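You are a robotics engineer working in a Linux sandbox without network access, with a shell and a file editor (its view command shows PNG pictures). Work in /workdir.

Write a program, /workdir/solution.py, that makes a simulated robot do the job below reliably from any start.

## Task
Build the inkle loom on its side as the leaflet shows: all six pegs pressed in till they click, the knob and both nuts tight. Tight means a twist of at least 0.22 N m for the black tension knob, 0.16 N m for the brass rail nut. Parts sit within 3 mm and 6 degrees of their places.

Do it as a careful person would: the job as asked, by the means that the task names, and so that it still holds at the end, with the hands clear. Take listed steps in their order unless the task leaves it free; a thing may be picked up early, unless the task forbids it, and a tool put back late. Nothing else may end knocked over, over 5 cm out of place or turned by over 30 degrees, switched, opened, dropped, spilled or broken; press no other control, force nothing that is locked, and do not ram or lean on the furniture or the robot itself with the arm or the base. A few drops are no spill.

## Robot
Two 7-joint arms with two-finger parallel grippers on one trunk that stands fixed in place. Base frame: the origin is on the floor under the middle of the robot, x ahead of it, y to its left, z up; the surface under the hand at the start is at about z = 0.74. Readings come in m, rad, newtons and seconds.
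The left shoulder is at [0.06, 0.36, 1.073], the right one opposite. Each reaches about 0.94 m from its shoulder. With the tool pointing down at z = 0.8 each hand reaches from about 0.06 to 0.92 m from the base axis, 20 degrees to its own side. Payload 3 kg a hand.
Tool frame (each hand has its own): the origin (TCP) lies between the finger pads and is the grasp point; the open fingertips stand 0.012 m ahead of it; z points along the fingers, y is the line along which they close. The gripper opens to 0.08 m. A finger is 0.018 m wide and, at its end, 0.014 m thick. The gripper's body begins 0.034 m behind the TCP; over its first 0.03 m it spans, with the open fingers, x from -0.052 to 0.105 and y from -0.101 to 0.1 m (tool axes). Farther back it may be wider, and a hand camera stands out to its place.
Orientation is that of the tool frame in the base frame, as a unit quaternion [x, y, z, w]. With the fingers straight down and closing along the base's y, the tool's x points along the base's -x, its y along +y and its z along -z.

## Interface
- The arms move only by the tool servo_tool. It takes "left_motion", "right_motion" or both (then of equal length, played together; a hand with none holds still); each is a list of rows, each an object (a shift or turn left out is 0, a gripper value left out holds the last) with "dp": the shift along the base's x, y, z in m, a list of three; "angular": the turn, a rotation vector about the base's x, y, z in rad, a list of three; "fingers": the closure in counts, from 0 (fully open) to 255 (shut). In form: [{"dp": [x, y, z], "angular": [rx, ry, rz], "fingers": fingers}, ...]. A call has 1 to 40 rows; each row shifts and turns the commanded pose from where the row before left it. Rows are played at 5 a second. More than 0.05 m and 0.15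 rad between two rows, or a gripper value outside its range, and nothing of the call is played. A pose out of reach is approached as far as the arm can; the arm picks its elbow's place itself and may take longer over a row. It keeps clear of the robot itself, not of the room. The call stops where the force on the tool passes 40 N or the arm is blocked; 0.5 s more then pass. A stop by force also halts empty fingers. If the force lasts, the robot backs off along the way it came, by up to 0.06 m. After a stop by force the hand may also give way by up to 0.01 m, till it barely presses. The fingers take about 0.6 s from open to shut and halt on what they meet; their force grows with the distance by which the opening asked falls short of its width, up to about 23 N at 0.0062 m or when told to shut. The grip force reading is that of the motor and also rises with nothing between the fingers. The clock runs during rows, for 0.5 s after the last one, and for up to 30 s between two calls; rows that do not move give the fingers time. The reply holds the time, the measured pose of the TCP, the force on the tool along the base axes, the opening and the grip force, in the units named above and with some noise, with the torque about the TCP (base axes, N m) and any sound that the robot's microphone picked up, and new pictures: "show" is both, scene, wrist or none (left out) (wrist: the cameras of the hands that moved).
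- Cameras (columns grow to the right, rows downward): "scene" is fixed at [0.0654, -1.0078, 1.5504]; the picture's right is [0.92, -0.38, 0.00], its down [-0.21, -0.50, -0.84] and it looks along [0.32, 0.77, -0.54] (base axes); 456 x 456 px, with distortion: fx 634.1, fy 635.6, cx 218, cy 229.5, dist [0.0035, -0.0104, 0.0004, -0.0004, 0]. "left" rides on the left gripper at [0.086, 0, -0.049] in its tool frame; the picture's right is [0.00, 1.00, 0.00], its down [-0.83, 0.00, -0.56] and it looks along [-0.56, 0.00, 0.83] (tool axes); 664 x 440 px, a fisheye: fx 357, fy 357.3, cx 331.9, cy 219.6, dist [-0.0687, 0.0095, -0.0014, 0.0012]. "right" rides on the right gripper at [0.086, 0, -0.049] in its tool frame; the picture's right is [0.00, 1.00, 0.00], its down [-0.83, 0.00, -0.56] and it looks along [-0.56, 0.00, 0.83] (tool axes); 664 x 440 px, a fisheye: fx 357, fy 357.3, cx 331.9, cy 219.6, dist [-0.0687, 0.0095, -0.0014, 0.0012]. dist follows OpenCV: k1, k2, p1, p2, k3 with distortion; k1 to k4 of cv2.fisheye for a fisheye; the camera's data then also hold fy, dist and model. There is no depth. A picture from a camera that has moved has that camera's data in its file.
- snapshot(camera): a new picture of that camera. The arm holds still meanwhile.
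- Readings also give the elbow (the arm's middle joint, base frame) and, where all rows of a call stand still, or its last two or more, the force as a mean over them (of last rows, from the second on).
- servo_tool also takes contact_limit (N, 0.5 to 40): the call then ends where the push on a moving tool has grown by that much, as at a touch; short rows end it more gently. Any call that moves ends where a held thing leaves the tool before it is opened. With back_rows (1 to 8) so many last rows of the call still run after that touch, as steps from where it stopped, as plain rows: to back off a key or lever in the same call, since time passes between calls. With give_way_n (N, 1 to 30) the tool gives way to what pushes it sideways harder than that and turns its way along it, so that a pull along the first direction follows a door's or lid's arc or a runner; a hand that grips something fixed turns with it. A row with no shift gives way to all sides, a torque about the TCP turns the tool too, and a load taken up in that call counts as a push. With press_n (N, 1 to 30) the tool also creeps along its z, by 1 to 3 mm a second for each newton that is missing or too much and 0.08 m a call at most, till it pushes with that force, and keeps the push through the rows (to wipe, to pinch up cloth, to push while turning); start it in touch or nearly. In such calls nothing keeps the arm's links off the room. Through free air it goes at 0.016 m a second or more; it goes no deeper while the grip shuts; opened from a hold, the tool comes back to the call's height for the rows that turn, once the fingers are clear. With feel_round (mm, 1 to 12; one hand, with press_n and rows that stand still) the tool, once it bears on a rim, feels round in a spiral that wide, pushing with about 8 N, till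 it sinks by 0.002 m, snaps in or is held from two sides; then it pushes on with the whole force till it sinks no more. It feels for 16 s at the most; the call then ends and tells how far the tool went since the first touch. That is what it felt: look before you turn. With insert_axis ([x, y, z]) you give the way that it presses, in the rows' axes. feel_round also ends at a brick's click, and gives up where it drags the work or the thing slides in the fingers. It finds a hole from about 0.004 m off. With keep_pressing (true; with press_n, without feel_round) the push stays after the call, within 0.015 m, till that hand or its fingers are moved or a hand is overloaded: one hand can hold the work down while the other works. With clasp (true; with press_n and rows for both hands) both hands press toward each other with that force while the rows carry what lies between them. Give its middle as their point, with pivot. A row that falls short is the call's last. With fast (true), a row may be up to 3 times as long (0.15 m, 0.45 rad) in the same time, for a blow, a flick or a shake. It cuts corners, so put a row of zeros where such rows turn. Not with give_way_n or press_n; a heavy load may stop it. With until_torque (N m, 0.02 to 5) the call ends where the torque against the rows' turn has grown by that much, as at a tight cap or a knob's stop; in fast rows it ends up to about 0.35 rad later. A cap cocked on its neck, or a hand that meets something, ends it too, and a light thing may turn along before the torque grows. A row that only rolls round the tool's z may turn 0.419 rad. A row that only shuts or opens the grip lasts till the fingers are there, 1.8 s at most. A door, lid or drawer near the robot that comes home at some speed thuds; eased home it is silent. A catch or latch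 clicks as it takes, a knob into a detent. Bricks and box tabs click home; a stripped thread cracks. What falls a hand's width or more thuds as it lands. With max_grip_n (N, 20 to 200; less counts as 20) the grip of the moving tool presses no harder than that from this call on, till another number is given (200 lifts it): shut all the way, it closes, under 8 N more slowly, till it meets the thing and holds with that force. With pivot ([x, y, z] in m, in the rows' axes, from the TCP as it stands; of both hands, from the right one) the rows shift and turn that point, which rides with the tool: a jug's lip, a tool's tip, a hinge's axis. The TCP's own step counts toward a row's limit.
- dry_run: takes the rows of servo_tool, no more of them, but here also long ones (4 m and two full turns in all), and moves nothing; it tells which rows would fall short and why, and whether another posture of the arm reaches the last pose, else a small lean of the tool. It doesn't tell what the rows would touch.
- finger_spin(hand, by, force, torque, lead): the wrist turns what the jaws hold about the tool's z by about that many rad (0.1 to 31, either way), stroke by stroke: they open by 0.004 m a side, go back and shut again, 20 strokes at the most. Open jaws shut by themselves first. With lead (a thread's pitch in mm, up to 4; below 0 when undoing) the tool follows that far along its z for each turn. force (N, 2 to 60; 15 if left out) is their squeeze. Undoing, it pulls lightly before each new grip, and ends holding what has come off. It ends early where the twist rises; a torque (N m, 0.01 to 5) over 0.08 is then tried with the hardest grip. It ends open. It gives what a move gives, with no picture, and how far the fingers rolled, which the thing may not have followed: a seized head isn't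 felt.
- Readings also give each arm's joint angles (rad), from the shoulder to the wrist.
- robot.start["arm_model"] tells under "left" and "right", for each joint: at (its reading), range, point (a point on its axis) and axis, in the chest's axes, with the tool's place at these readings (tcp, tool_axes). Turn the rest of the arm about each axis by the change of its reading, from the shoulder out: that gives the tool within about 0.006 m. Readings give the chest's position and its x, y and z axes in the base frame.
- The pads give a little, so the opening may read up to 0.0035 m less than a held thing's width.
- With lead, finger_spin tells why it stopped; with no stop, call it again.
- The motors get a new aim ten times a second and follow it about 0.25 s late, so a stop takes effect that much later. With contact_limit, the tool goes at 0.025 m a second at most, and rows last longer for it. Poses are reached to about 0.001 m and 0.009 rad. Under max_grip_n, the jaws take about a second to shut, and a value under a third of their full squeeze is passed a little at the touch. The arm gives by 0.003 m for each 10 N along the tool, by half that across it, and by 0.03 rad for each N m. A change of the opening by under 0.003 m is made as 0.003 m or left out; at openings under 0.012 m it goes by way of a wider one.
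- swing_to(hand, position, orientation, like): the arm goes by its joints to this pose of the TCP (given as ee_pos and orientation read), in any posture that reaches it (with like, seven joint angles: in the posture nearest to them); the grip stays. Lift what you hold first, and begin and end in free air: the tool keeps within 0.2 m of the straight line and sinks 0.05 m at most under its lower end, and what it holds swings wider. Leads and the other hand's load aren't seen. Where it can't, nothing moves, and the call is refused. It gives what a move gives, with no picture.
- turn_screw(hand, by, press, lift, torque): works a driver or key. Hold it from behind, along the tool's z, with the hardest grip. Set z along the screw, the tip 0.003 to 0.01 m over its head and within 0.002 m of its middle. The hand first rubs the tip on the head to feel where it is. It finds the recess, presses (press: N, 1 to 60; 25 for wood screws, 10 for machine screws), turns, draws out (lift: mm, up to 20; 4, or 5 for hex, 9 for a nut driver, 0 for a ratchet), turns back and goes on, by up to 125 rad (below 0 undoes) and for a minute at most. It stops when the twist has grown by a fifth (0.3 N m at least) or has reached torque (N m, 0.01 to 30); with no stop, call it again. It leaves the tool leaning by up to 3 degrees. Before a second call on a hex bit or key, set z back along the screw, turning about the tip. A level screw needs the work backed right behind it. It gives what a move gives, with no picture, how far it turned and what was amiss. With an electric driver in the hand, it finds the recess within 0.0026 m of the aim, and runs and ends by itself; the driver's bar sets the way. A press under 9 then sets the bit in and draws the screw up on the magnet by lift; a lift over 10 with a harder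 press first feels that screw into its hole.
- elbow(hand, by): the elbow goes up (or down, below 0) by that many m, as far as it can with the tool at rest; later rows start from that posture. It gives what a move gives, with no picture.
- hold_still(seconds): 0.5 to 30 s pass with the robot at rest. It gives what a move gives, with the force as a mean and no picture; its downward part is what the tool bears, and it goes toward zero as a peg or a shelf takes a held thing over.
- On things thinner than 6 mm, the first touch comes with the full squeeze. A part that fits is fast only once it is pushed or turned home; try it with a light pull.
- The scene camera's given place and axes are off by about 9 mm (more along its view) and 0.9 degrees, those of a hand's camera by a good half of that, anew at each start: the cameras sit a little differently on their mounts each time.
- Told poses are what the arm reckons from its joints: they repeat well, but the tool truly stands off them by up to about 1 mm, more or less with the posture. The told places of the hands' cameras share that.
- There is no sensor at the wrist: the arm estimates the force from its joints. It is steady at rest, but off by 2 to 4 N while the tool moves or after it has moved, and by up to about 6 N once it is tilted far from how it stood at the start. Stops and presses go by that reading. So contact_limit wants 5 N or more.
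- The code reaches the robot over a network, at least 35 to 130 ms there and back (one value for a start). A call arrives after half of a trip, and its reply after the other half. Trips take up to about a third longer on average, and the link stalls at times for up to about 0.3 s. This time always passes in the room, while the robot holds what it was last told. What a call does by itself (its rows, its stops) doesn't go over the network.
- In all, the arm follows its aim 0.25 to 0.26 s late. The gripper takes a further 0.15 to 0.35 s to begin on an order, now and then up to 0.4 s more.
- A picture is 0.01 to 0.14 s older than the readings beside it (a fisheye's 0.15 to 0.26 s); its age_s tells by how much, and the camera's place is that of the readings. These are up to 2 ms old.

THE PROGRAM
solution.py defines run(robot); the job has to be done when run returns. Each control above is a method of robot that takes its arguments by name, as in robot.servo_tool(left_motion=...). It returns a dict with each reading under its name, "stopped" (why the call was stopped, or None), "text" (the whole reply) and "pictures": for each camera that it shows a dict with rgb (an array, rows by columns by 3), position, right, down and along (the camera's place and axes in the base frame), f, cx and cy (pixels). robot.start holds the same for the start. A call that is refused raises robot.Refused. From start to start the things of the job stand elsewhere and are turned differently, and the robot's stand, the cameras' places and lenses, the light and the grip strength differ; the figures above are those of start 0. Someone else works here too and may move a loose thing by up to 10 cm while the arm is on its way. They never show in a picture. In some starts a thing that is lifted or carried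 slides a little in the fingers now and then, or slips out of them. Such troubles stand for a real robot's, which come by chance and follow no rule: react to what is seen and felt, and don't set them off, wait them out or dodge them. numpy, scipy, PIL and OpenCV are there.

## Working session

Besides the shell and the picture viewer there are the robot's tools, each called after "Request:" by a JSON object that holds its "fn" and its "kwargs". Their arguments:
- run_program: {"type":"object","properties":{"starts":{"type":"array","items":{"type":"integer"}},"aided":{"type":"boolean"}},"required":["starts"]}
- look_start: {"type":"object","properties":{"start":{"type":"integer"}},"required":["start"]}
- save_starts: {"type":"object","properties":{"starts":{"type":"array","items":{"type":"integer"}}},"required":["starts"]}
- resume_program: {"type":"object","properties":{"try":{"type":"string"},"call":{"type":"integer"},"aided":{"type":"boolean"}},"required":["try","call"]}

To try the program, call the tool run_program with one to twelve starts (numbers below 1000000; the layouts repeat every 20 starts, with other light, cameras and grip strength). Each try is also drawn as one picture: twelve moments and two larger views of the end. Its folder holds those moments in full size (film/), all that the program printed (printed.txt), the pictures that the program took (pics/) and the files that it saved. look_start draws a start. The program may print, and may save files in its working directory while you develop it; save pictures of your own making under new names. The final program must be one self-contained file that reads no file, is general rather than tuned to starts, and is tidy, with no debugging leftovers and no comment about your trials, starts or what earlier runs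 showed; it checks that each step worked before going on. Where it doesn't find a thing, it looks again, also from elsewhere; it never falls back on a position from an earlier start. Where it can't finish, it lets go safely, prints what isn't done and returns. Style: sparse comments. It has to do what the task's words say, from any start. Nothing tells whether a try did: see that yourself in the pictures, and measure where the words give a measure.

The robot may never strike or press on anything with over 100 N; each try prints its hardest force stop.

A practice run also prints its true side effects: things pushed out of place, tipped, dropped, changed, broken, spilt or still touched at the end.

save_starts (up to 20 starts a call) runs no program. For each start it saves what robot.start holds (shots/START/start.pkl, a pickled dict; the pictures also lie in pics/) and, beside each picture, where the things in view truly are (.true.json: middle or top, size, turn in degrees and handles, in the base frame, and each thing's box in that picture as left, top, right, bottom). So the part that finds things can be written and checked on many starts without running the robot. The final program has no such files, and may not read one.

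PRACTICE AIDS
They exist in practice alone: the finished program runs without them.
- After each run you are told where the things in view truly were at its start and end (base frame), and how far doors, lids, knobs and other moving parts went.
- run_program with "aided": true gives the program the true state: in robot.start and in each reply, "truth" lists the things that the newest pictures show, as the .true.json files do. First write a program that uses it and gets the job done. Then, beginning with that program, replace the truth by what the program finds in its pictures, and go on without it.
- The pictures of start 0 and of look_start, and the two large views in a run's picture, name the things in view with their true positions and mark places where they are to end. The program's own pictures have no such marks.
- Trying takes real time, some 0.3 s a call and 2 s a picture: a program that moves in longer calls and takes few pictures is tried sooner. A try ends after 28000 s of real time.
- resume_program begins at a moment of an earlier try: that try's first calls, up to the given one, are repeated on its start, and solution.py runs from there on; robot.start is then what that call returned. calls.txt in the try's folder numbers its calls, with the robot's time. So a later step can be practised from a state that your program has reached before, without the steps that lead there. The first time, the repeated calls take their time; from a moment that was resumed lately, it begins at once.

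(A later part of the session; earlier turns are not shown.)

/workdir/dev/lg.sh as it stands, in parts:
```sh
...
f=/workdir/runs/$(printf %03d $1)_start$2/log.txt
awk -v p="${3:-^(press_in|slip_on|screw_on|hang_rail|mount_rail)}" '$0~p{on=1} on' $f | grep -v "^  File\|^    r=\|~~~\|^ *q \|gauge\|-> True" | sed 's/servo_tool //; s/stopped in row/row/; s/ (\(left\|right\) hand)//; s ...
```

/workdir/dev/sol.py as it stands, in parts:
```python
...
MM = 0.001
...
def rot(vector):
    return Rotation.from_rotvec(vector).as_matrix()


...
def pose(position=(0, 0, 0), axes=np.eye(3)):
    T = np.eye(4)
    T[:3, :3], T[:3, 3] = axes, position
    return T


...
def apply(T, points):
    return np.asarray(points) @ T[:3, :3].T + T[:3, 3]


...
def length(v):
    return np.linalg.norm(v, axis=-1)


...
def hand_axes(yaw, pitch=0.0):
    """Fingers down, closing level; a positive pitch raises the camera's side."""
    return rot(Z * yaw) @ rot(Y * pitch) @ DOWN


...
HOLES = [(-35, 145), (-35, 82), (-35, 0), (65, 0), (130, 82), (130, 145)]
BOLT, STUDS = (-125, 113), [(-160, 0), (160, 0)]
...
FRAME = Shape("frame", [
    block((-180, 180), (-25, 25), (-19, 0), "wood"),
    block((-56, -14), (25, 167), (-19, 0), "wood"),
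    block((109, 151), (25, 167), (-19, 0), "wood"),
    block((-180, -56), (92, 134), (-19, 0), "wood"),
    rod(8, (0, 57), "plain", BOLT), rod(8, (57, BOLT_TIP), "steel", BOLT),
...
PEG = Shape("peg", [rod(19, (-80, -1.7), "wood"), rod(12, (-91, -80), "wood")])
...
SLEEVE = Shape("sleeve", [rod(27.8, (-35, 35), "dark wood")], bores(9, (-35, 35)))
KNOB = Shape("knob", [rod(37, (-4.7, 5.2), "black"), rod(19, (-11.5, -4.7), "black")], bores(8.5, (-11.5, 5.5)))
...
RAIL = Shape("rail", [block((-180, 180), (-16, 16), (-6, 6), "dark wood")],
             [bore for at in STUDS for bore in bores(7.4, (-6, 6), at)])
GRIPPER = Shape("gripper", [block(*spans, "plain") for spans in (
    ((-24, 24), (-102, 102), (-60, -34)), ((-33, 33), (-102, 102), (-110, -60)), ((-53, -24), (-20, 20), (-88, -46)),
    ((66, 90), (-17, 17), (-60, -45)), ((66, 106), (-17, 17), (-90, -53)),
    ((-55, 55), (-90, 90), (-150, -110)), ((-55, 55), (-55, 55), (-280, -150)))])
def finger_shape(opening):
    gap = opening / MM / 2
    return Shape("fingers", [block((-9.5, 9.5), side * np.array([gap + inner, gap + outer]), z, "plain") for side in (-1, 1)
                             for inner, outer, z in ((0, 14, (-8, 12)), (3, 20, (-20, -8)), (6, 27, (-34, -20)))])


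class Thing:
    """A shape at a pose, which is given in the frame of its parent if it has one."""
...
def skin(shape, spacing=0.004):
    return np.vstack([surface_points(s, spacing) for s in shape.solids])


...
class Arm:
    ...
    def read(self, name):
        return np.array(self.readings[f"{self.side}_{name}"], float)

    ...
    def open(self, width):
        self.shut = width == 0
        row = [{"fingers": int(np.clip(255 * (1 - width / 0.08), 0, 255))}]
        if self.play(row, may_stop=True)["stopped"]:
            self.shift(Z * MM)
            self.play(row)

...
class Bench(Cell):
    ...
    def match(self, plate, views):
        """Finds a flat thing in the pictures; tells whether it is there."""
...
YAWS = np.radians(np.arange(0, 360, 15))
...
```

```bash
cd /workdir && for s in 9 24 31 19; do echo "=== $s"; n=$(grep -n "TROUBLE" runs/025_start$s/log.txt | head -1 | cut -d: -f1); sed -n "$((n-22)),$((n+14))p" runs/025_start$s/log.txt | sed 's/servo_tool //; s/stopped in row/row/; s/ (\(left\|right\) hand)//; s/  */ /2g' | cut -c1-170; done
```

```text
=== 9
press_in peg (-35, 145) [#239 p25 t264]
 fetch peg (-35, 145) [#239 p25 t264]
  pick peg left yaw0.79 pitch-0.00 lean0.00 local[-0. 0. -6.] m0.11 [#239 p25 t264]
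   fit holder q0.93 moved [ 0.2 0.7 -0.1] turn [-0. -0. 0.1] err[-0. -0.2 0.1] tilt 0.0/0 p26
   fit peg q0.65 moved [ 0. -0. -0.] turn [0. 0. 0.] err[ 0.2 -1. 0.4] tilt 0.2/0 p27
   q peg 0.58
   q peg 0.70
    #260 left [558.1 195.1 841. ] F [0.5, 1.7, 0.0] Tz 0.11 w 0.0176 
 engage left (-35, 145) [#261 p27 t288]
  fit_best peg q0.53 moved [ 0.4 -0.8 0.2] turn [-0.7 -0.8] err[ 0.3 -0.4 0.4] tilt 1.0/0 p28
  fit frame q0.83 moved [ 0.2 -0.1 -0.3] turn [ 0. -0. -0.] err[ 0.2 -1.2 -1. ] tilt 0.0/0 p28
   #275 left [ 463.8 -110.5 850.4] F [1.0, 0.9, 1.3] Tz 0.14 w 0.0176 row 9: touch
   #276 left [ 463.9 -110.3 848.8] F [0.3, 1.7, -2.0] Tz 0.15 w 0.0176 row 3: touch
   #277 left [ 463.9 -110.5 848. ] F [0.1, 2.0, -0.8] Tz 0.1 w 0.0176 row 3: touch
  press 9 [#277 p28 t308]
    #278 left [ 463.9 -110.6 848. ] F [-0.6, 2.8, 4.7] Tz 0.1 w 0.0176 
    #279 left [ 464. -110.7 847.9] F [-1.0, 3.4, 6.3] Tz 0.1 w 0.0176 
    #280 left [ 464. -111. 847.1] F [-2.1, 4.1, 8.5] Tz 0.08 w 0.0176 
    #281 left [ 463.8 -110.6 847.1] F [0.2, 0.0, -0.9] Tz 0.13 w 0.0176 
   -> 0.001
  fit_best peg q0.25 moved [ 0.2 -0.2 0. ] turn [-0.6 -0.8] err[ 1.1 -0.3 0.4] tilt 1.0/0 p29
  fit frame q0.40 moved [2.8 0.2 1. ] turn [ 0. 0. -0.1] err[ 1. -0.9 -3. ] tilt 0.0/2 p29
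  TROUBLE the frame is not where it was [#284 p29]
recover peg (-35, 145) [#284 p29 t313]
 find_plate frame [#284 p29 t313]
  match frame [#293 p30 t328]
   fit frame q0.39 moved [4.1 6.8 0.4] turn [0. 0. 1.3] err[ 7.1 15.3 -16.1] tilt 0.0/3 p30
   -> True
 count_pegs [#293 p30 t328]
  find_plate holder [#293 p30 t328]
   match holder [#301 p31 t338]
    -> False
   match holder [#306 p32 t342]
    -> False
   match holder [#314 p33 t352]
    fit holder q0.18 moved [-0.7 3.9 -0. ] turn [-0. 0. -0.7] p33
    -> False
=== 24
  -> 0.006
press_in peg (-35, 145) [#324 p24 t341]
 fetch peg (-35, 145) [#324 p24 t341]
  pick peg left yaw-2.88 pitch-0.00 lean0.00 local[-0. -0. -6.] m0.19 [#324 p24 t341]
   fit holder q0.80 moved [-0.3 -0.5 -0.1] turn [ 0. -0. -0.1] err[0.7 0.3 0.2] tilt 0.0/0 p25
   fit peg q0.66 moved [-0. -0.3 0.1] turn [0. 0. 0.] err[ 0.6 -0.5 0.6] tilt 0.3/0 p26
   q peg 0.71
   q peg 0.62
    #345 left [485.5 451.6 841. ] F [-0.1, 1.2, 0.1] Tz 0.2 w 0.0178 
 engage left (-35, 145) [#346 p26 t366]
  fit_best peg q0.60 moved [ 0.3 -1.3 0.9] turn [ 1.1 -0.6] err[ 0. -0.2 0.7] tilt 1.2/1 p27
  fit frame q0.82 moved [-0.8 -0.1 -2.9] turn [-0. 0. 0.4] err[ 0.6 0.2 -0.3] tilt 0.0/0 p27
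   #357 left [644. 161.7 849.2] F [-0.7, 0.0, -1.9] Tz 0.01 w 0.0175 row 9: touch
   #358 left [644. 161.8 847.8] F [-1.1, 0.4, -0.4] Tz 0.09 w 0.0175 row 4: touch
   #359 left [644.1 161.9 847.3] F [-0.5, 1.0, -0.9] Tz 0.06 w 0.0175 row 3: touch
  press 9 [#359 p27 t384]
    #360 left [644.2 161.8 847.3] F [-1.4, 1.1, 2.5] Tz 0.05 w 0.0175 
    #361 left [644.5 161.6 846.9] F [-1.9, 2.1, 8.6] Tz 0.06 w 0.0175 
    #362 left [644.2 161.7 847. ] F [0.3, 3.0, -3.2] Tz 0.11 w 0.0175 
   -> 0.000
  fit_best peg q0.41 moved [-0.1 -0.1 0.1] turn [0.2 0.3] err[0.7 0.3 1. ] tilt 0.3/0 p28
  fit frame q0.40 moved [-4. -0.5 1.3] turn [ 0. -0. 0.1] err[-0.4 -0.2 -3.1] tilt 0.0/3 p28
  TROUBLE the frame is not where it was [#365 p28]
recover peg (-35, 145) [#365 p28 t388]
 find_plate frame [#365 p28 t388]
   #368 left [ 468.2 127.8 1063.1] F [-0.7, -0.2, -0.6] Tz -0.09 w 0.0175 heard: thud
  match frame [#371 p29 t397]
   fit frame q0.12 moved [-7.4 -2.5 -0. ] turn [ 0. 0. -2.4] err[-63.3 44.5 -0.5] tilt 0.0/0 p29
   -> False
  match frame [#376 p30 t401]
   fit frame q0.74 moved [-1.9 0.8 0.1] turn [ 0. -0. -1.7] err[ 1.2 -0.4 -0.4] tilt 0.0/0 p30
   -> True
 count_pegs [#376 p30 t401]
  find_plate holder [#376 p30 t401]
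   match holder [#381 p31 t406]
    fit holder q0.73 moved [ 0.4 -2.1 0. ] turn [-0. -0. -0.2] err[ 0.4 -0.1 0. ] tilt 0.0/0 p31
    -> True
=== 31
  -> 0.004
press_in peg (-35, 145) [#195 p23 t213]
 fetch peg (-35, 145) [#195 p23 t213]
  pick peg left yaw-2.62 pitch0.00 lean0.00 local[-0. 0. -6.] m0.11 [#195 p23 t213]
   fit holder q0.77 moved [ 0.7 -0.4 -0.3] turn [-0. 0. -0.2] err[-0.3 0.2 -0.1] tilt 0.0/0 p24
   fit peg q0.70 moved [-0.3 -0.5 0.5] turn [-0. -0. -0.] err[-0.6 0.6 0.4] tilt 0.2/0 p25
   q peg 0.75
   q peg 0.67
    #219 left [434.4 252.9 841.2] F [-0.3, 0.5, 1.0] Tz 0.15 w 0.018 
 engage left (-35, 145) [#220 p25 t240]
  fit_best peg q0.51 moved [-0.2 0.7 0.7] turn [-0. 1.] err[-0.8 -0. 0.5] tilt 1.0/1 p26
  fit frame q0.76 moved [-0.1 -0.9 -2.3] turn [-0. 0. 0.4] err[-0.9 0.1 -0.3] tilt 0.0/0 p26
   #230 left [564.4 -38.3 847.6] F [-0.8, -0.1, 0.5] Tz 0.05 w 0.018 row 10: touch
   #231 left [564.2 -38.3 847.6] F [1.4, 1.1, 0.9] Tz 0.09 w 0.018 row 3: touch
  press 9 [#231 p26 t255]
    #232 left [564.4 -38.5 847.6] F [0.0, 2.1, 5.1] Tz 0.1 w 0.018 
    #233 left [564.2 -38.4 847.4] F [-0.3, 2.1, 8.5] Tz 0.09 w 0.018 
    #234 left [564.2 -38.4 846.9] F [-0.1, 1.3, 11.4] Tz 0.05 w 0.018 
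    #235 left [563.9 -38. 846.9] F [-0.9, -0.4, 2.6] Tz 0.08 w 0.018 
   -> 0.001
  fit_best peg q0.33 moved [-0.1 -0.1 0.5] turn [ 1.1 -0.1] err[-0.7 0.6 0.8] tilt 1.1/1 p27
  fit frame q0.44 moved [-3. -0.4 1.6] turn [ 0. -0. 0.1] err[-0.9 -0.2 -1.7] tilt 0.0/2 p27
  TROUBLE the frame is not where it was [#238 p27]
recover peg (-35, 145) [#238 p27 t260]
 find_plate frame [#238 p27 t260]
   #241 left [ 360.5 640. 1030.4] F [0.2, 1.1, 0.3] Tz 0.09 w 0.0177 heard: thud
  match frame [#247 p28 t275]
   fit frame q0.64 moved [ 1.9 7.6 -0.2] turn [-0. 0. 1.5] err[ 2.2 -6.6 5.3] tilt 0.0/2 p28
   -> True
 count_pegs [#247 p28 t275]
  find_plate holder [#247 p28 t275]
   match holder [#255 p29 t285]
    fit holder q0.69 moved [ 0.2 -0.7 0.1] turn [-0. -0. -0.1] err[-0.8 0.3 0.1] tilt 0.0/0 p29
    -> True
  fit holder q0.77 moved [0. 0.1 0.1] turn [-0. 0. 0.1] err[-0.8 0.4 0.2] tilt 0.0/0 p31
  fit peg q0.01 moved [ 0.2 -0.1 0. ] turn [ 0. -0.1 -0. ] err[-51.5 -37.2 -1.3] tilt 0.1/29 p31
  fit peg q0.04 moved [ 0.2 -0.4 0.1] turn [-0. 0.1 -0. ] err[ 8.3 -37.5 -1.2] tilt 0.1/29 p31
=== 19
  -> 0.004
press_in peg (-35, 145) [#195 p22 t218]
 fetch peg (-35, 145) [#195 p22 t218]
  pick peg left yaw2.88 pitch0.00 lean-0.00 local[ 0. 0. -6.] m0.08 [#195 p22 t218]
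   fit holder q0.66 moved [-0. 0.7 -0.6] turn [-0. -0. -0.1] err[-0.2 2.5 -0.5] tilt 0.0/0 p23
   fit peg q0.63 moved [-0.2 -0.8 0.5] turn [ 0. -0. -0.] err[-0.3 1.3 0.1] tilt 0.2/0 p24
   q peg 0.77
   q peg 0.52
    #216 left [434.6 303.2 840.6] F [-0.3, 2.4, 0.5] Tz 0.22 w 0.0175 
 engage left (-35, 145) [#217 p24 t251]
  fit_best peg q0.46 moved [-0.3 -0.2 0.1] turn [ 0.4 -0.8] err[-0.5 1.2 -0. ] tilt 0.9/1 p25
  fit frame q0.84 moved [0.6 0.1 0.6] turn [-0. -0. 0.1] err[ 0.6 1.3 -0.3] tilt 0.0/0 p25
   #232 left [595.5 13.1 852.7] F [0.9, 2.5, -0.5] Tz 0.08 w 0.0175 row 7: touch
   #233 left [595.5 13.1 852.6] F [0.6, 2.8, -0.3] Tz 0.05 w 0.0175 row 3: touch
  press 9 [#233 p25 t274]
    #234 left [595.5 13. 852.6] F [-0.1, 3.7, 3.7] Tz 0.04 w 0.0175 
    #235 left [595.6 12.9 852.5] F [-1.0, 4.5, 8.1] Tz 0.05 w 0.0175 
    #236 left [596. 12.6 852.5] F [-1.2, 5.0, 12.2] Tz 0.05 w 0.0175 
    #237 left [595.9 13.2 851.2] F [0.3, 2.5, -3.5] Tz -0.09 w 0.0175 
   -> 0.000
  fit_best peg q0.32 moved [-0.2 -0. 0.4] turn [ 2.2 -0.7] err[-1.7 1.3 0.8] tilt 2.3/1 p26
  fit frame q0.41 moved [-4.9 -1.1 -0.2] turn [ 0. -0. 0.5] err[-0.4 0.9 -6.5] tilt 0.0/4 p26
  TROUBLE the frame is not where it was [#240 p26]
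recover peg (-35, 145) [#240 p26 t280]
 find_plate frame [#240 p26 t280]
   #241 left [595.8 13.3 981.2] F [1.0, 2.9, -1.1] Tz -0.04 w 0.0175 heard: thud
  match frame [#249 p27 t297]
   fit frame q0.64 moved [1.2 0.3 0.2] turn [-0. -0. 0.1] err[-0.8 1. -0.3] tilt 0.0/0 p27
   -> True
 count_pegs [#249 p27 t297]
  find_plate holder [#249 p27 t297]
   match holder [#257 p28 t307]
    fit holder q0.80 moved [ 0.5 -0.3 0. ] turn [-0. 0. -0.3] err[-0.5 1.7 0. ] tilt 0.0/0 p28
    -> True
  fit holder q0.71 moved [ 0.3 0. -0. ] turn [ 0. -0. 0.1] err[-0.3 1.7 -0. ] tilt 0.0/0 p30
  fit peg q0.04 moved [ 0.2 -0. -0. ] turn [-0.1 -0.1 0. ] err[-60.1 -53.7 0.4] tilt 0.1/0 p30
  fit peg q0.22 moved [2.6 1. 0. ] turn [ 0.1 1.1 -0. ] err[ 1.3 -52.7 0.5] tilt 1.1/0 p30
```

```bash
cd /workdir && cat > dev/pegstat.py <<'EOF'
import re,sys,glob
for f in sorted(glob.glob('/workdir/runs/%03d_start*/log.txt'%int(sys.argv[1]))):
    L=open(f).read().split('\n'); out=None
    for l in L:
        if l.startswith(('slip_on','END','press_in','recover')) and out: print(out); out=None
        if l.startswith('slip_on'): break
        m=re.match(r' engage \w+ (\(.*\))',l)
        if m: out=f.split('/')[-2][4:]+' '+m[1].replace(' ','')
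        if out:
            m=re.search(r'#\d+ servo_tool \w+ \[ *(\S+) +(\S+) +(\S+) *\] F \[(\S+), (\S+), (\S+)\](.*)',l)
            if m: out+=' %.1f'%(float(m[3])-840)+('t' if 'touch' in m[7] else '/%.0f'%float(m[6]))+('*' if 'snap' in m[7] else '')
            if re.match(r' *press ',l): out+=' |'
            if 'TROUBLE' in l: out+=' TROUBLE'
print()
EOF
python3 dev/pegstat.py 25 | cut -c1-190
```

```text
start12 (-35,0) 6.4t | 6.3/6 5.9/7 5.2/10 4.7/12 4.0/14 4.0/5 | 4.0/9 3.2/11 1.2/12* 1.1/6
start12 (-35,82) 9.1t 7.6t 6.8t | 6.8/5 6.7/6 6.1/9 5.6/11 5.6/2 9.8t 7.9t 7.1t | 7.1/6 6.5/9 6.0/9 5.4/12 5.4/4 | 5.4/8 5.3/11 4.8/14 2.1/10* 2.1/6
start12 (65,0) 8.6t 6.8t 6.7t | 6.7/4 6.3/7 6.0/10 5.8/4 9.2t 8.0t | 6.5/7 5.7/10 5.3/12 4.8/14 4.8/7 | 4.8/9 4.8/12 1.8/11* 1.7/7
start12 (-35,145) 5.8t 5.8t | 5.8/4 5.9/9 5.1/11 5.4/2 6.6t 6.5t | 6.5/5 5.9/8 5.5/10 5.0/14 5.3/1 | 5.3/6 5.3/8 4.9/12 4.6/16 4.4/19 4.5/3 34.2/0 24.2t 24.2t | 24.2/4 24.2/7 24.3/11 24.2/14
start12 (130,82) 11.1t 6.6t 6.5t | 6.4/5 6.0/9 5.5/10 5.5/1 14.6t 9.7t 9.8t | 9.3/2 8.5/4 6.7/5 6.1/8 5.2/12 5.4/-1 | 5.4/4 5.4/8 5.1/11 4.3/14 1.4/12* 1.4/-0
start12 (130,145) 8.5t 7.5t 6.5t 6.1t | 6.1/4 5.8/8 4.9/11 5.1/-1 | 5.8/9 5.1/12 4.5/14 4.5/4 | 4.5/8 4.6/12 4.2/12 0.4/16* 1.0/-2
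start13 (130,145) 10.3t 8.6t 8.2t | 8.2/4 7.5/7 7.0/9 6.4/10 5.9/13 5.9/3 | 5.9/7 5.9/10 5.9/13 2.3/11* 2.2/5
start13 (130,82) 10.5t 9.5t 8.2t 8.1t | 8.1/6 7.7/8 7.4/10 6.6/13 6.7/3 | 6.7/7 6.7/10 6.4/13 5.8/14 1.9/12* 1.9/3
start13 (-35,145) 8.7t 7.8t | 7.7/5 7.6/9 7.0/11 7.0/2 8.0t 7.7t | 7.6/4 7.6/6 7.2/9 6.3/13 6.4/1 | 6.4/5 6.2/8 6.2/11 5.7/14 2.4/12* 2.2/4
start13 (65,0) 8.6t 8.3t | 8.3/6 8.1/7 6.9/10 6.5/12 6.5/0 | 6.5/4 6.5/8 6.4/13 2.9/11* 2.7/-0
start13 (-35,82) 9.5t 8.0t 7.7t | 7.7/6 7.5/9 7.0/12 7.0/2 14.0t 14.0t | 14.0/6 13.9/9 13.9/12 13.9/2 13.6t 13.6t | 13.6/6 13.6/10 13.5/12 13.8/2 14.0t 14.0t | 14.0/7 13.9/8 13.9/11 13.8/15 
start13 (-35,0) 12.5t 11.3t 9.2t 8.4t | 8.3/6 7.8/8 6.9/10 7.0/-3 | 7.0/2 7.0/7 6.5/11 6.1/14 2.2/11* 2.1/-4
start15 (130,145) 8.6t 8.2t | 8.2/5 7.3/9 6.8/11 6.8/2 | 6.8/4 6.7/9 6.6/13 5.8/15 2.4/12* 2.1/3
start15 (130,82) 8.1t 7.5t | 7.5/3 7.3/7 6.5/10 6.6/-1 | 7.7/5 7.2/8 6.5/10 6.5/-0 | 7.5/5 7.0/8 6.2/11 6.2/0 | 6.2/4 6.1/8 5.8/12 5.2/14 1.8/11* 1.8/0
start15 (-35,145) 139.7/1 TROUBLE
start15 (-35,145) 13.6t 12.5t 12.4t | 12.3/5 12.2/9 11.2/11 11.2/-2 | 11.2/3 11.2/7 11.0/12 8.4/11 6.7/12* 7.4/-3
start15 (65,0) 12.6t 10.4t 8.9t 7.8t 7.7t | 7.7/6 7.0/10 6.6/12 6.5/-1 8.9t 8.2t | 8.2/4 7.7/7 6.6/10 6.6/-1 | 6.6/4 6.6/9 6.2/13 5.6/15 2.1/11* 2.3/-3
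start15 (-35,82) 8.8t 7.6t 7.6t | 7.6/6 6.9/10 6.3/12 6.5/-1 | 6.5/4 6.4/9 6.2/13 3.3/11 1.8/14* 2.9/-4
start17 (130,145) 10.0t 9.3t | 9.3/3 8.3/5 7.6/7 7.0/9 6.9/2 | 6.9/5 6.9/7 6.6/10 5.9/13 5.5/15 1.8/12* 1.8/3
start17 (130,82) 6.8t | 6.6/6 5.9/8 5.3/11 4.7/13 4.7/4 | 4.7/8 4.7/11 4.5/13 1.2/10* 1.0/5
start17 (-35,145) 10.5t 8.7t 8.6t | 8.6/3 8.2/7 7.8/8 7.1/11 7.2/2 | 7.1/5 7.1/9 7.0/12 3.8/10* 3.7/3
start17 (65,0) 9.7t 7.6t 7.6t | 7.6/6 7.2/10 6.8/10 5.8/12 5.8/2 | 5.8/8 5.8/11 5.5/14 1.7/12* 1.8/3
start17 (-35,82) 10.3t 8.6t 8.1t | 8.1/1 8.0/5 7.3/8 7.3/-2 10.5t 9.4t 8.6t | 8.6/5 8.3/7 7.1/9 6.6/12 7.0/1 | 7.0/5 6.9/10 6.7/13 3.4/11* 3.4/1
start17 (-35,0) 9.3t 8.7t | 8.7/2 7.4/6 6.6/8 6.9/-3 | 7.0/0 7.0/6 6.5/9 5.9/11 5.1/14 1.4/10* 1.2/-4
start19 (130,145) 7.2t 7.0t | 7.0/3 6.7/6 6.2/8 5.4/9 5.4/1 | 5.3/5 5.3/9 5.1/11 4.3/14 0.7/11* 0.7/3
start19 (130,82) 12.1t 9.6t 8.3t 7.4t | 7.4/2 7.1/6 6.7/8 5.8/11 5.8/-0 | 5.8/3 5.8/6 5.7/10 5.3/13 1.8/10* 1.6/2
start19 (-35,145) 12.7t 12.6t | 12.6/4 12.5/8 12.5/12 11.2/-4 TROUBLE
start19 (-35,145) 13.1t 13.1t | 13.1/4 13.0/8 13.0/11 13.0/2 12.1t 9.3t 9.0t | 9.0/5 7.1/5 6.6/8 6.4/10 6.4/4 | 6.4/6 6.3/9 5.6/12 4.7/14 1.3/12* 1.3/3
start19 (65,0) 9.4t 8.1t 7.6t | 7.6/4 7.1/6 6.3/9 6.3/0 | 6.3/5 6.3/9 6.0/10 5.1/13 2.2/10* 2.0/2
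start19 (-35,82) 8.1t 7.7t | 7.7/1 7.2/5 6.5/8 6.5/-3 7.7t 7.5t | 7.5/3 6.7/7 6.2/8 6.2/-1 | 6.2/4 6.2/7 5.9/10 5.4/12 2.1/9* 2.1/1
start19 (-35,0) 8.7t 7.5t 7.4t | 7.4/5 6.7/8 5.8/10 6.1/-0 | 6.1/4 6.1/6 5.8/11 2.8/9 1.4/11* 1.3/-3
start21 (130,145) 9.0t 8.1t | 8.1/3 7.3/5 7.1/8 6.0/11 6.0/2 | 6.0/5 6.0/8 5.8/11 5.3/12 4.8/15 1.0/11* 1.0/4
start21 (130,82) 8.3t 7.3t 6.6t | 6.6/4 6.6/7 6.2/10 6.2/2 7.5t | 7.5/4 6.7/7 6.2/10 5.7/11 4.8/13 1.4/11* 1.1/3
start21 (-35,145) 9.0t 7.4t 7.3t | 7.3/5 6.9/7 6.5/10 5.7/12 5.7/3 | 5.7/5 5.7/9 5.5/13 2.6/10* 2.3/5
start21 (-35,82) 9.4t 8.2t 7.3t | 7.3/5 6.4/7 5.9/10 5.9/1 | 5.9/5 5.9/9 5.7/11 5.0/14 1.3/11* 1.1/1
start21 (65,0) 10.4t 8.9t 7.0t 7.0t | 7.0/5 6.5/9 6.2/10 6.2/1 11.8t 8.3t 7.3t 7.2t | 7.2/6 6.8/9 6.1/11 6.1/2 9.5t 7.9t 7.4t | 7.4/3 6.9/8 6.2/11 6.2/-1 | 6.2/3 6.2/8 6.0/12 5.5/13 2.1/11* 
start21 (-35,0) 8.2t 6.7t 6.5t | 6.5/6 6.2/8 5.3/11 5.3/1 9.0t 7.7t 6.7t 6.7t | 6.7/6 6.0/9 5.1/12 5.1/1 | 5.2/3 5.1/8 5.0/11 2.7/11 0.6/12* 0.7/-2
start24 (130,145) 7.2t 7.2t | 7.2/2 7.2/6 6.8/8 6.7/0 8.0t 7.7t | 7.7/4 7.6/7 7.0/9 7.0/1 8.0t 8.0t | 8.0/2 7.6/5 7.2/8 7.2/-0 8.4t 8.4t | 8.3/1 8.1/5 7.5/7 7.5/-0 8.8t 8.6t | 8.6/2 8.4/5 7.
start24 (130,82) 9.0t 7.7t 7.7t | 7.7/2 7.2/5 6.8/8 6.7/-2 | 8.1/4 7.9/8 6.7/8 6.3/12 5.8/15 1.9/13* 2.1/0
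start24 (-35,145) 9.2t 7.8t 7.3t | 7.3/2 6.9/9 7.0/-3 TROUBLE
start24 (-35,145) 9.5t 9.3t | 9.3/2 9.0/5 8.8/7 8.9/-0 9.4t 9.3t | 9.3/3 9.3/6 9.3/10 9.1/2 9.4t 9.4t | 9.3/4 9.3/7 9.0/10 9.1/1 8.9t 8.9t | 8.8/4 8.8/8 8.3/11 8.4/2 8.5t 8.5t | 8.5/2 8.2/6 
start25 (130,145) 17.2t 12.9t 12.4t | 12.4/4 12.2/7 11.9/9 11.0/11 11.0/4 | 11.0/6 10.9/8 10.8/12 10.2/14 6.4/10* 6.4/6
start25 (130,82) 9.7t 9.3t | 9.3/4 9.0/7 8.6/9 8.5/2 | 9.2/4 8.8/6 8.5/9 8.1/11 7.3/13 3.6/11* 3.2/2
start25 (-35,145) 9.2t 8.7t | 8.7/3 7.4/5 6.7/9 6.8/-1 | 6.7/4 6.7/7 6.1/11 5.4/13 3.7/11 1.3/12* 1.3/-2
start25 (65,0) 10.6t 9.5t 8.1t 7.8t | 7.8/4 7.3/8 6.8/10 6.8/-4 10.2t 9.5t | 9.5/2 8.2/4 7.4/8 7.5/-2 | 7.5/2 7.4/7 7.1/9 6.4/12 3.7/10 2.1/10* 2.1/-1
start25 (-35,82) 12.2t 11.5t | 10.5/3 9.5/4 7.6/4 7.0/7 6.2/8 5.7/10 5.7/2 | 5.7/6 5.7/11 5.2/14 1.6/10* 1.6/2
start25 (-35,0) 8.7t 7.7t 7.3t | 7.3/4 7.0/7 6.0/10 6.0/-0 | 6.0/6 6.0/7 5.7/11 5.1/14 1.4/10* 1.4/-1
start27 (130,145) 12.3t 12.2t | 12.0/6 10.3/6 9.6/8 8.6/12 8.7/0 | 8.7/4 8.6/9 8.4/13 6.0/11 4.0/11* 3.9/-2
start27 (130,82) 9.3t 8.4t | 8.4/2 8.2/6 7.0/10 7.0/0 | 7.0/3 7.0/7 6.9/10 6.5/14 2.5/11* 2.4/1
start27 (-35,145) 11.3t 11.2t | 11.2/6 9.2/6 8.7/9 7.9/10 8.2/2 | 8.2/7 8.2/10 7.2/12 6.8/16 3.4/11* 3.2/4
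start27 (-35,82) 8.6t 8.2t | 8.2/3 7.5/8 6.7/10 6.7/-1 | 6.7/4 6.7/9 6.2/13 5.7/14 2.2/10* 2.1/-3
start27 (65,0) 10.2t 8.6t 8.6t | 8.6/5 7.8/7 7.1/10 7.3/-0 | 7.3/4 7.3/9 6.3/11 4.2/10 2.4/12* 2.5/-1
start27 (-35,0) 10.1t 9.4t | 9.4/2 7.6/5 6.7/9 8.6/-4 | 8.8/2 7.4/5 6.5/8 5.8/11 5.2/13 1.9/9* 2.1/-5
start3 (130,145) 13.7t 13.8t | 13.7/4 13.7/9 13.8/13 13.6/-0 11.0t 8.8t 7.8t 7.5t | 7.5/5 6.8/8 6.3/10 6.3/-0 7.4t 7.4t | 7.3/4 7.0/7 6.1/10 6.1/-2 | 6.1/2 6.1/6 6.0/10 3.0/9 1.6/11* 1.8/-2
start3 (130,82) 8.6t 7.5t 7.5t | 7.5/5 7.1/8 6.4/12 6.5/-1 | 7.3/4 7.3/8 6.6/10 6.1/11 5.8/15 2.0/12* 2.2/-3
start3 (-35,145) 9.4t 8.1t 7.5t | 7.5/4 6.8/6 6.4/8 5.8/10 5.8/2 | 5.8/6 5.8/10 5.4/13 2.1/10* 2.0/3
start3 (65,0) 10.4t 8.9t 8.5t | 8.5/4 8.2/8 7.1/12 7.5/-3 | 7.2/0 7.1/6 7.1/11 6.7/14 8.0/-4 190.0/-2 24.6t 24.6t | 24.5/5 24.4/9 24.2/13 20.8/11* 21.3/-0
start3 (-35,82) 10.9t 10.1t | 10.0/5 8.5/6 7.1/7 6.6/10 6.9/-1 | 6.9/4 6.8/9 5.8/12 3.5/9 1.9/12* 1.9/-2
start3 (-35,0) 10.9t 9.4t 8.8t | 8.8/4 7.4/6 6.3/9 6.7/-3 | 6.9/4 6.6/8 6.3/10 5.4/14 7.3/-5 189.9/-1 24.7t 24.8t | 24.8/4 24.7/8 24.4/11 21.6/10* 21.2/-1
start31 (130,145) 8.9t 8.6t | 8.6/3 8.0/6 7.6/6 6.8/10 6.8/4 | 6.8/6 6.8/10 6.7/13 5.9/15 2.0/12* 2.0/6
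start31 (130,82) 7.8t 7.7t | 7.7/4 7.5/9 7.1/10 7.1/4 | 8.9/5 7.8/6 7.3/8 6.5/10 6.0/13 6.0/4 | 6.0/8 6.0/11 5.8/14 2.1/11* 1.9/5
start31 (-35,145) 7.6t 7.6t | 7.6/5 7.4/8 6.9/11 6.9/3 TROUBLE
start9 (-35,0) 9.8t 7.6t 7.4t | 7.4/4 6.9/7 6.4/8 5.6/10 5.6/3 | 5.6/7 5.6/10 5.3/12 2.3/11* 2.2/5
start9 (65,0) 10.6t 8.8t 8.2t | 8.2/6 7.7/7 7.1/9 6.5/12 6.0/14 6.0/4 | 6.0/8 6.0/12 5.8/15 2.0/11* 2.0/4
start9 (-35,82) 10.0t 8.7t 8.2t | 8.3/5 7.7/7 7.3/9 6.8/10 6.8/4 | 6.8/8 6.8/10 6.3/13 3.3/11 2.0/13* 2.0/5
start9 (-35,145) 10.4t 8.8t 8.0t | 8.0/5 7.9/6 7.1/8 7.1/-1 TROUBLE
```

```bash
cd /workdir && for s in 12 15 27; do echo "=== $s"; n=$(grep -n "TROUBLE.*slipped" runs/025_start$s/log.txt | head -1 | cut -d: -f1); sed -n "$((n-7)),$((n+26))p" runs/025_start$s/log.txt | grep -v "^ *q \|-> " | sed 's/servo_tool //; s/stopped in row/row/; s/ (\(left\|right\) hand)//; s/  */ /2g' | cut -c1-150; done; cat dev/rv.py
```

```text
=== 12
  pick nut right yaw0.52 pitch0.00 lean0.00 local[0. 0. 4.] m0.08 [#918 p105 t1347]
   fit nut q0.78 moved [ 0.4 -0.1 -0.1] turn [0. 0. 0.] err[-0. 1.2 -0.1] tilt 0.0/0 p107
    #942 right [ 566.9 -321.8 764.6] F [-0.6, 2.3, -0.8] Tz 0.05 w 0.0234 
 engage right (160, 0) [#943 p107 t1378]
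   #946 right [ 581.5 -185.5 910.3] F [-0.7, 0.3, 2.0] Tz -0.01 w 0.0 row 4: the held thing left the tool heard: thud
  TROUBLE the nut slipped out of the fingers [#946 p107]
recover nut (160, 0) [#946 p107 t1381]
 find_plate frame [#946 p107 t1381]
  match frame [#951 p108 t1385]
   fit frame q0.67 moved [ 1.9 -3.1 0.2] turn [ 0. 0. -1.1] err[-1.1 2.8 -0.3] tilt 0.0/0 p108
screw_on nut (160, 0) [#951 p108 t1385]
 fetch nut (160, 0) [#951 p108 t1385]
  find nut [#951 p108 t1385]
   examine nut [#951 p108 t1385]
    recognise nut q0.75 [ 574.9 -239.9 760.8] err[-0.1 1.1 -0.2] tilt 0.0/0
   examine nut [#962 p110 t1399]
    recognise nut q0.75 [ 574.8 -239.9 761.2] err[-0.2 1.1 0.2] tilt 0.0/0
  TROUBLE the fingers can't get at the nut [#974 p112]
recover nut (160, 0) [#974 p112 t1414]
 find_plate frame [#974 p112 t1414]
  match frame [#980 p113 t1426]
   fit frame q0.68 moved [ 1.8 -2.9 0.1] turn [ 0. 0. -1.1] err[-1.2 3. -0.4] tilt 0.0/0 p113
screw_on nut (160, 0) [#980 p113 t1426]
 fetch nut (160, 0) [#980 p113 t1426]
  find nut [#980 p113 t1426]
   examine nut [#980 p113 t1426]
    recognise nut q0.74 [ 574.7 -239.8 761.2] err[-0.3 1.2 0.2] tilt 0.0/0
=== 15
   fit holder q0.83 moved [0.4 0.4 0.3] turn [0. 0. 0.1] err[ 0. -0.5 0. ] tilt 0.0/0 p24
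   fit peg q0.42 moved [-0.1 -0.1 1.9] turn [ 0. -0. -0.] err[-0.7 -0.4 2. ] tilt 0.3/0 p25
    #225 left [381.4 389. 842.2] F [0.6, -1.1, 1.3] Tz 0.02 w 0.0179 
 engage left (-35, 145) [#226 p25 t250]
   #229 left [546.2 97.8 979.7] F [0.8, 0.0, 1.1] Tz 0.13 w 0.0 row 9: the held thing left the tool heard: thud
  TROUBLE the peg slipped out of the fingers [#229 p25]
recover peg (-35, 145) [#229 p25 t255]
 find_plate frame [#229 p25 t255]
  match frame [#234 p26 t262]
   fit frame q0.69 moved [-1. 1.2 -0.1] turn [-0. -0. -1.8] err[-1. -0.6 -0.6] tilt 0.0/0 p26
 gauge peg (-35, 145) 0.350 [#244 p28 t274]
  fit frame q0.82 moved [ 0.1 0. -0.3] turn [-0. 0. -0.] err[-0.9 -0.6 -0.9] tilt 0.0/0 p28
  fit_best peg q0.03 moved [145.2 35.3 89.2] turn [-0.4 0.2] err[-61.5 -74.6 54.3] tilt 0.4/102 p28
 gauge peg (-35, 145) 0.350 [#244 p28 t274]
  fit frame q0.65 moved [-0. -0.1 0.2] turn [0. 0. 0.] err[-1. -0.6 -0.7] tilt 0.0/0 p28
  fit_best peg q0.13 moved [144.7 35.5 80.3] turn [ 0.6 -1.3] err[-62.7 -73.3 45.6] tilt 1.4/102 p28
 count_pegs [#244 p28 t274]
  find_plate holder [#244 p28 t274]
   match holder [#249 p29 t279]
    fit holder q0.84 moved [-1.9 -0.7 0.1] turn [-0. -0. 1.2] err[-0.9 -0.7 0.1] tilt 0.0/0 p29
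  fit holder q0.66 moved [ 0.4 -0.1 -0.1] turn [-0. 0. 0.1] err[-0.5 -0.8 -0.1] tilt 0.0/0 p31
  fit peg q0.01 moved [ 0.2 -0.1 -0.1] turn [-0. -0. 0.] err[-59.7 -56.7 0.3] tilt 0.0/0 p31
  fit peg q0.02 moved [ 0.2 -0.3 0. ] turn [-0. 0. 0.] err[ 0.2 -55.6 0.5] tilt 0.0/0 p31
  fit peg q0.01 moved [-0.1 -0.1 -0. ] turn [ 0.1 -0. -0. ] err[-61.2 -1.7 0.4] tilt 0.1/0 p31
  fit peg q0.69 moved [-0. -0. 0.] turn [ 0.1 -0.1 -0. ] err[-0.9 -1. 0.5] tilt 0.2/0 p31
  fit peg q0.74 moved [ 0.1 -0. -0.4] turn [-0.1 -0.1 0. ] err[-1. -0.4 0.1] tilt 0.1/0 p31
  fit peg q0.71 moved [ 0.1 0. -0.2] turn [ 0.2 -0.4 0. ] err[-0.8 -0.9 0.2] tilt 0.4/0 p31
  find peg [#259 p31 t290]
   examine peg [#259 p31 t290]
    recognise peg q0.54 [647.4 192.8 748.6] err[ 0.6 -1.2 -0.1] tilt 101.8/102
=== 27
  pick knob right yaw-1.05 pitch0.00 lean-0.00 local[0. 0. 4.] m0.12 [#530 p48 t631]
   fit knob q0.56 moved [ 0.1 -0.3 -0.1] turn [0. 0. 0.] err[ 0.1 -0.5 0.3] tilt 0.0/0 p50
    #558 right [ 486.1 -183.5 765. ] F [-1.4, -0.1, -0.5] Tz 0.09 w 0.0369 
 engage right (-125, 113) [#559 p50 t665]
   #560 right [ 486.2 -183. 795.9] F [-3.6, -0.1, -0.8] Tz -0.1 w 0.0 row 1: the held thing left the tool
  TROUBLE the knob slipped out of the fingers [#560 p50]
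recover knob (-125, 113) [#560 p50 t666]
 find_plate frame [#560 p50 t666]
  match frame [#569 p51 t681]
   fit frame q0.64 moved [ 0.8 -1.3 0.1] turn [ 0. -0. 1.] err[-1.2 0.4 -0.4] tilt 0.0/0 p51
screw_on knob (-125, 113) [#569 p51 t681]
 fetch knob (-125, 113) [#569 p51 t681]
  find knob [#569 p51 t681]
   examine knob [#569 p51 t681]
    recognise knob q0.56 [ 485.9 -183.5 761.2] err[-0.1 -0.5 0.2] tilt 0.0/0
    recognise nut q0.76 [ 569.6 -152.1 761. ] err[ 0.6 -1.1 -0. ] tilt 0.0/0
  pick knob right yaw-1.05 pitch0.00 lean-0.00 local[0. 0. 4.] m0.12 [#583 p53 t700]
   fit knob q0.24 moved [ 0.9 0.6 -0.9] turn [-0. 0. 0.] err[ 43.8 -67.9 -0.7] tilt 0.0/0 p55
   TROUBLE the knob is not where it was [#597 p55]
recover knob (-125, 113) [#597 p55 t717]
 find_plate frame [#597 p55 t717]
  match frame [#606 p56 t730]
   fit frame q0.64 moved [ 1. -1.4 0.1] turn [ 0. -0. 1.] err[-1. 0.3 -0.4] tilt 0.0/0 p56
screw_on knob (-125, 113) [#606 p56 t730]
 fetch knob (-125, 113) [#606 p56 t730]
  find knob [#606 p56 t730]
   examine knob [#606 p56 t730]
from dl import *
import sol
SH={s.name:s for s in (FRAME,BOARD,FLOOR,LEAFLET,HOLDER,PEG,WASHER,SLEEVE,KNOB,NUT,RAIL)}
def load(run,start):
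    d=pickle.load(open(f'/workdir/runs/{run:03d}_start{start}/views.pkl','rb')); lens={}
    for k,(e,g) in d['lens'].items(): lens[k]=Lens(); lens[k].error,lens[k].grey=e,g
    V={}
    for x in d['views']:
        if x['picture']['rgb'].ndim<3: x['picture']['rgb']=cv2.imdecode(x['picture']['rgb'],1)
        v=View(x['picture'],Thing(finger_shape(x['opening']),x['T']),lens[x['side']]); v.truth=x['truth']; v.side=x['side']
        v.things=[Thing(SH[n],T) for n,T,held in x['things']]; v.held=[t for t,(n,T,h) in zip(v.things,x['things']) if h]; V[x['n']]=v
    return V
def named(v,n): return [t for t in v.things if t.shape.name==n]
def over(v,nxt=None,names=None,g=0.8):
    im=bgr(v,g); things=(nxt or v).things
    for t in things:
        if t.shape.name in ('leaflet',) or (names and t.shape.name not in names) or t.position[2]<0.5: continue
        try: local,n,seen,w,kind=match_edges(v,t,[o for o in things if o is not t and o.shape.name not in('floor','leaflet')],2)
        except Exception as e: continue
        for u in v.project(apply(t.T,local)): cv2.circle(im,(int(u[0]*16),int(u[1]*16)),6,(0,0,255),-1,cv2.LINE_AA,4)
    return im
if __name__=='__main__':
    ims=[]
    for a in sys.argv[2:]:
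        r,s,ns=a.split(':'); V=load(int(r),s)
        for n in map(int,ns.split(',')): ims.append(label(over(V[n],V.get(n+1) if sys.argv[1]=='next' else None) if sys.argv[1]!='raw' else bgr(V[n],0.8),f'{s} p{n}'))
    grid(ims,2 if len(ims)<=4 else 3,'a.png',1 if len(ims)<=4 else 0.75)
```

```bash
cd /workdir/dev && python3 rv.py same 25:12:110,111 25:15:33 25:27:57
```

```text
(no output)
```

View /workdir/dev/a.png

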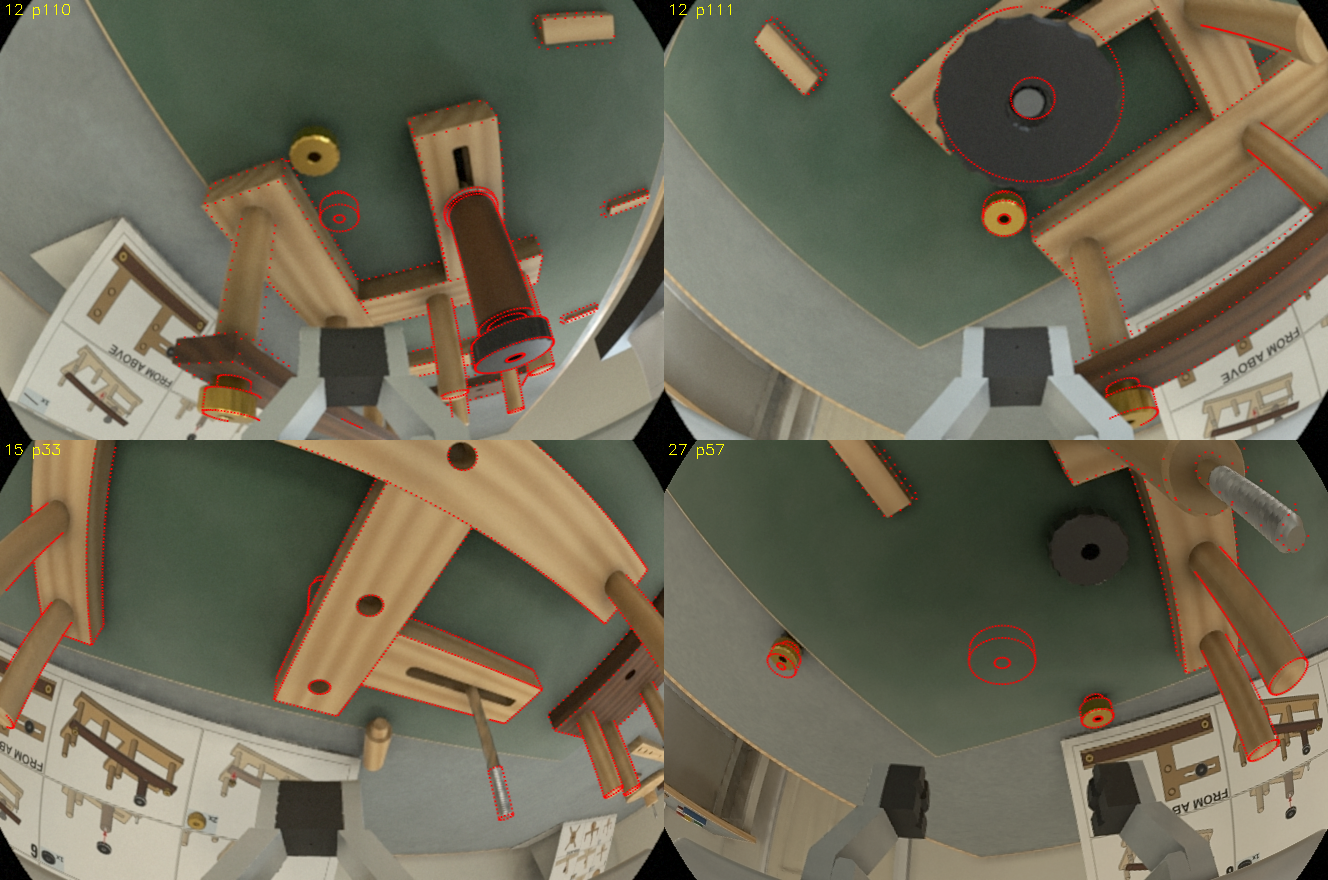

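```bash
cd /workdir/dev && cat > t13.py <<'EOF'
from sol import *
from scipy.signal import fftconvolve
import time
C=0.002
xs=np.arange(-0.42,0.42,C); ys=np.arange(-0.25,0.42,C)
G=np.stack(np.meshgrid(xs,ys),-1)
def hmap(things):
    H=np.zeros(G.shape[:2])
    for t in things:
        for s in t.shape.solids:
            c=apply(t.T,s.centre); top=c[2]+s.half[2]+0.019
            m=length(G-c[:2])<s.half[0] if s.round else (abs(G-c[:2])<s.half[:2]).all(-1)
            H[m]=np.maximum(H[m],top)
    return H
def envelope(pts,margin):
    R=130; E=np.full((2*R+1,)*2,9.0,np.float32)
    ij=np.round(pts[:,:2]/C).astype(int)+R; ok=((ij>=0)&(ij<=2*R)).all(1)
    np.minimum.at(E,(ij[ok,1],ij[ok,0]),pts[ok,2])
    k=int(round(margin/C))
    return cv2.erode(E,cv2.getStructuringElement(cv2.MORPH_ELLIPSE,(2*k+1,)*2))-margin
BODY=skin(GRIPPER,0.002)
def graspable(H,girth,zs,yaws,pitches,extra=0.013):
    F=np.vstack([skin(finger_shape(o),0.002) for o in (girth,girth+extra)])
    out=np.zeros(H.shape,bool); levels=[l for l in np.unique(H) if l>0]
    for p in pitches:
        f0,b0=F@hand_axes(0,p).T,BODY@hand_axes(0,p).T
        b0=b0[b0[:,2]<0.14]
        for y in yaws:
            E=np.minimum(envelope(f0@rot(Z*y).T,0.002),envelope(b0@rot(Z*y).T,0.004))
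            for z in zs:
                if E.min()+z<-0.0005: continue
                bad=np.zeros(H.shape,bool)
                for l in levels:
                    K=np.float32(E+z<l)
                    if K.any(): bad|=cv2.filter2D(np.float32(H>=l),-1,K,borderType=cv2.BORDER_CONSTANT)>0.5
                out|=~bad
    return out
fr=Thing(FRAME,pose()); pegs=[Thing(PEG,pose(np.array([*a,80])*MM)) for a in HOLES]
sl=Thing(SLEEVE,pose(np.array([*BOLT,38])*MM)); kn=Thing(KNOB,pose(np.array([*BOLT,84.5])*MM)); rl=Thing(RAIL,pose([0,0,0.086]))
if __name__=='__main__':
  ims=[]
  for name,things,g,zs in (('nut',[fr,*pegs,sl,kn,rl],0.0232,(0.0155,0.023)),('knob',[fr,*pegs,sl],0.037,(0.0155,0.023)),('washer',[fr,*pegs],0.0318,(0.014,)),('nut on beam',[fr,*pegs,sl,kn,rl],0.0232,(0.0345,0.042))):
    H=hmap(things); t=time.time()
    a=graspable(H,g,zs,YAWS,(0,-0.4,0.25,0.5,0.78) if name!='washer' else (0,)); b=graspable(H,g,zs,np.radians(np.arange(0,360,5)),(0,-0.4,0.25,0.5,0.78) if name!='washer' else (0,),0.007)
    im=np.zeros((*H.shape,3),np.uint8); im[:]=(40,40,200); im[b]=(0,200,230); im[a]=(60,170,60)
    im[H>0]=im[H>0]//2+100; im[H>0.03]=0
    im=cv2.resize(im[::-1][40:-25,60:-60],None,fx=2,fy=2,interpolation=0); cv2.putText(im,name,(5,20),0,0.7,(255,255,255),2); ims.append(im); print(name,time.time()-t)
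  cv2.imwrite('a.png',np.vstack([np.hstack(ims[:2]),np.hstack(ims[2:])]))
EOF
timeout 570 python3 t13.py
```

```text
nut 24.152922868728638
knob 32.25509238243103
washer 4.245640516281128
nut on beam 33.63331484794617
```

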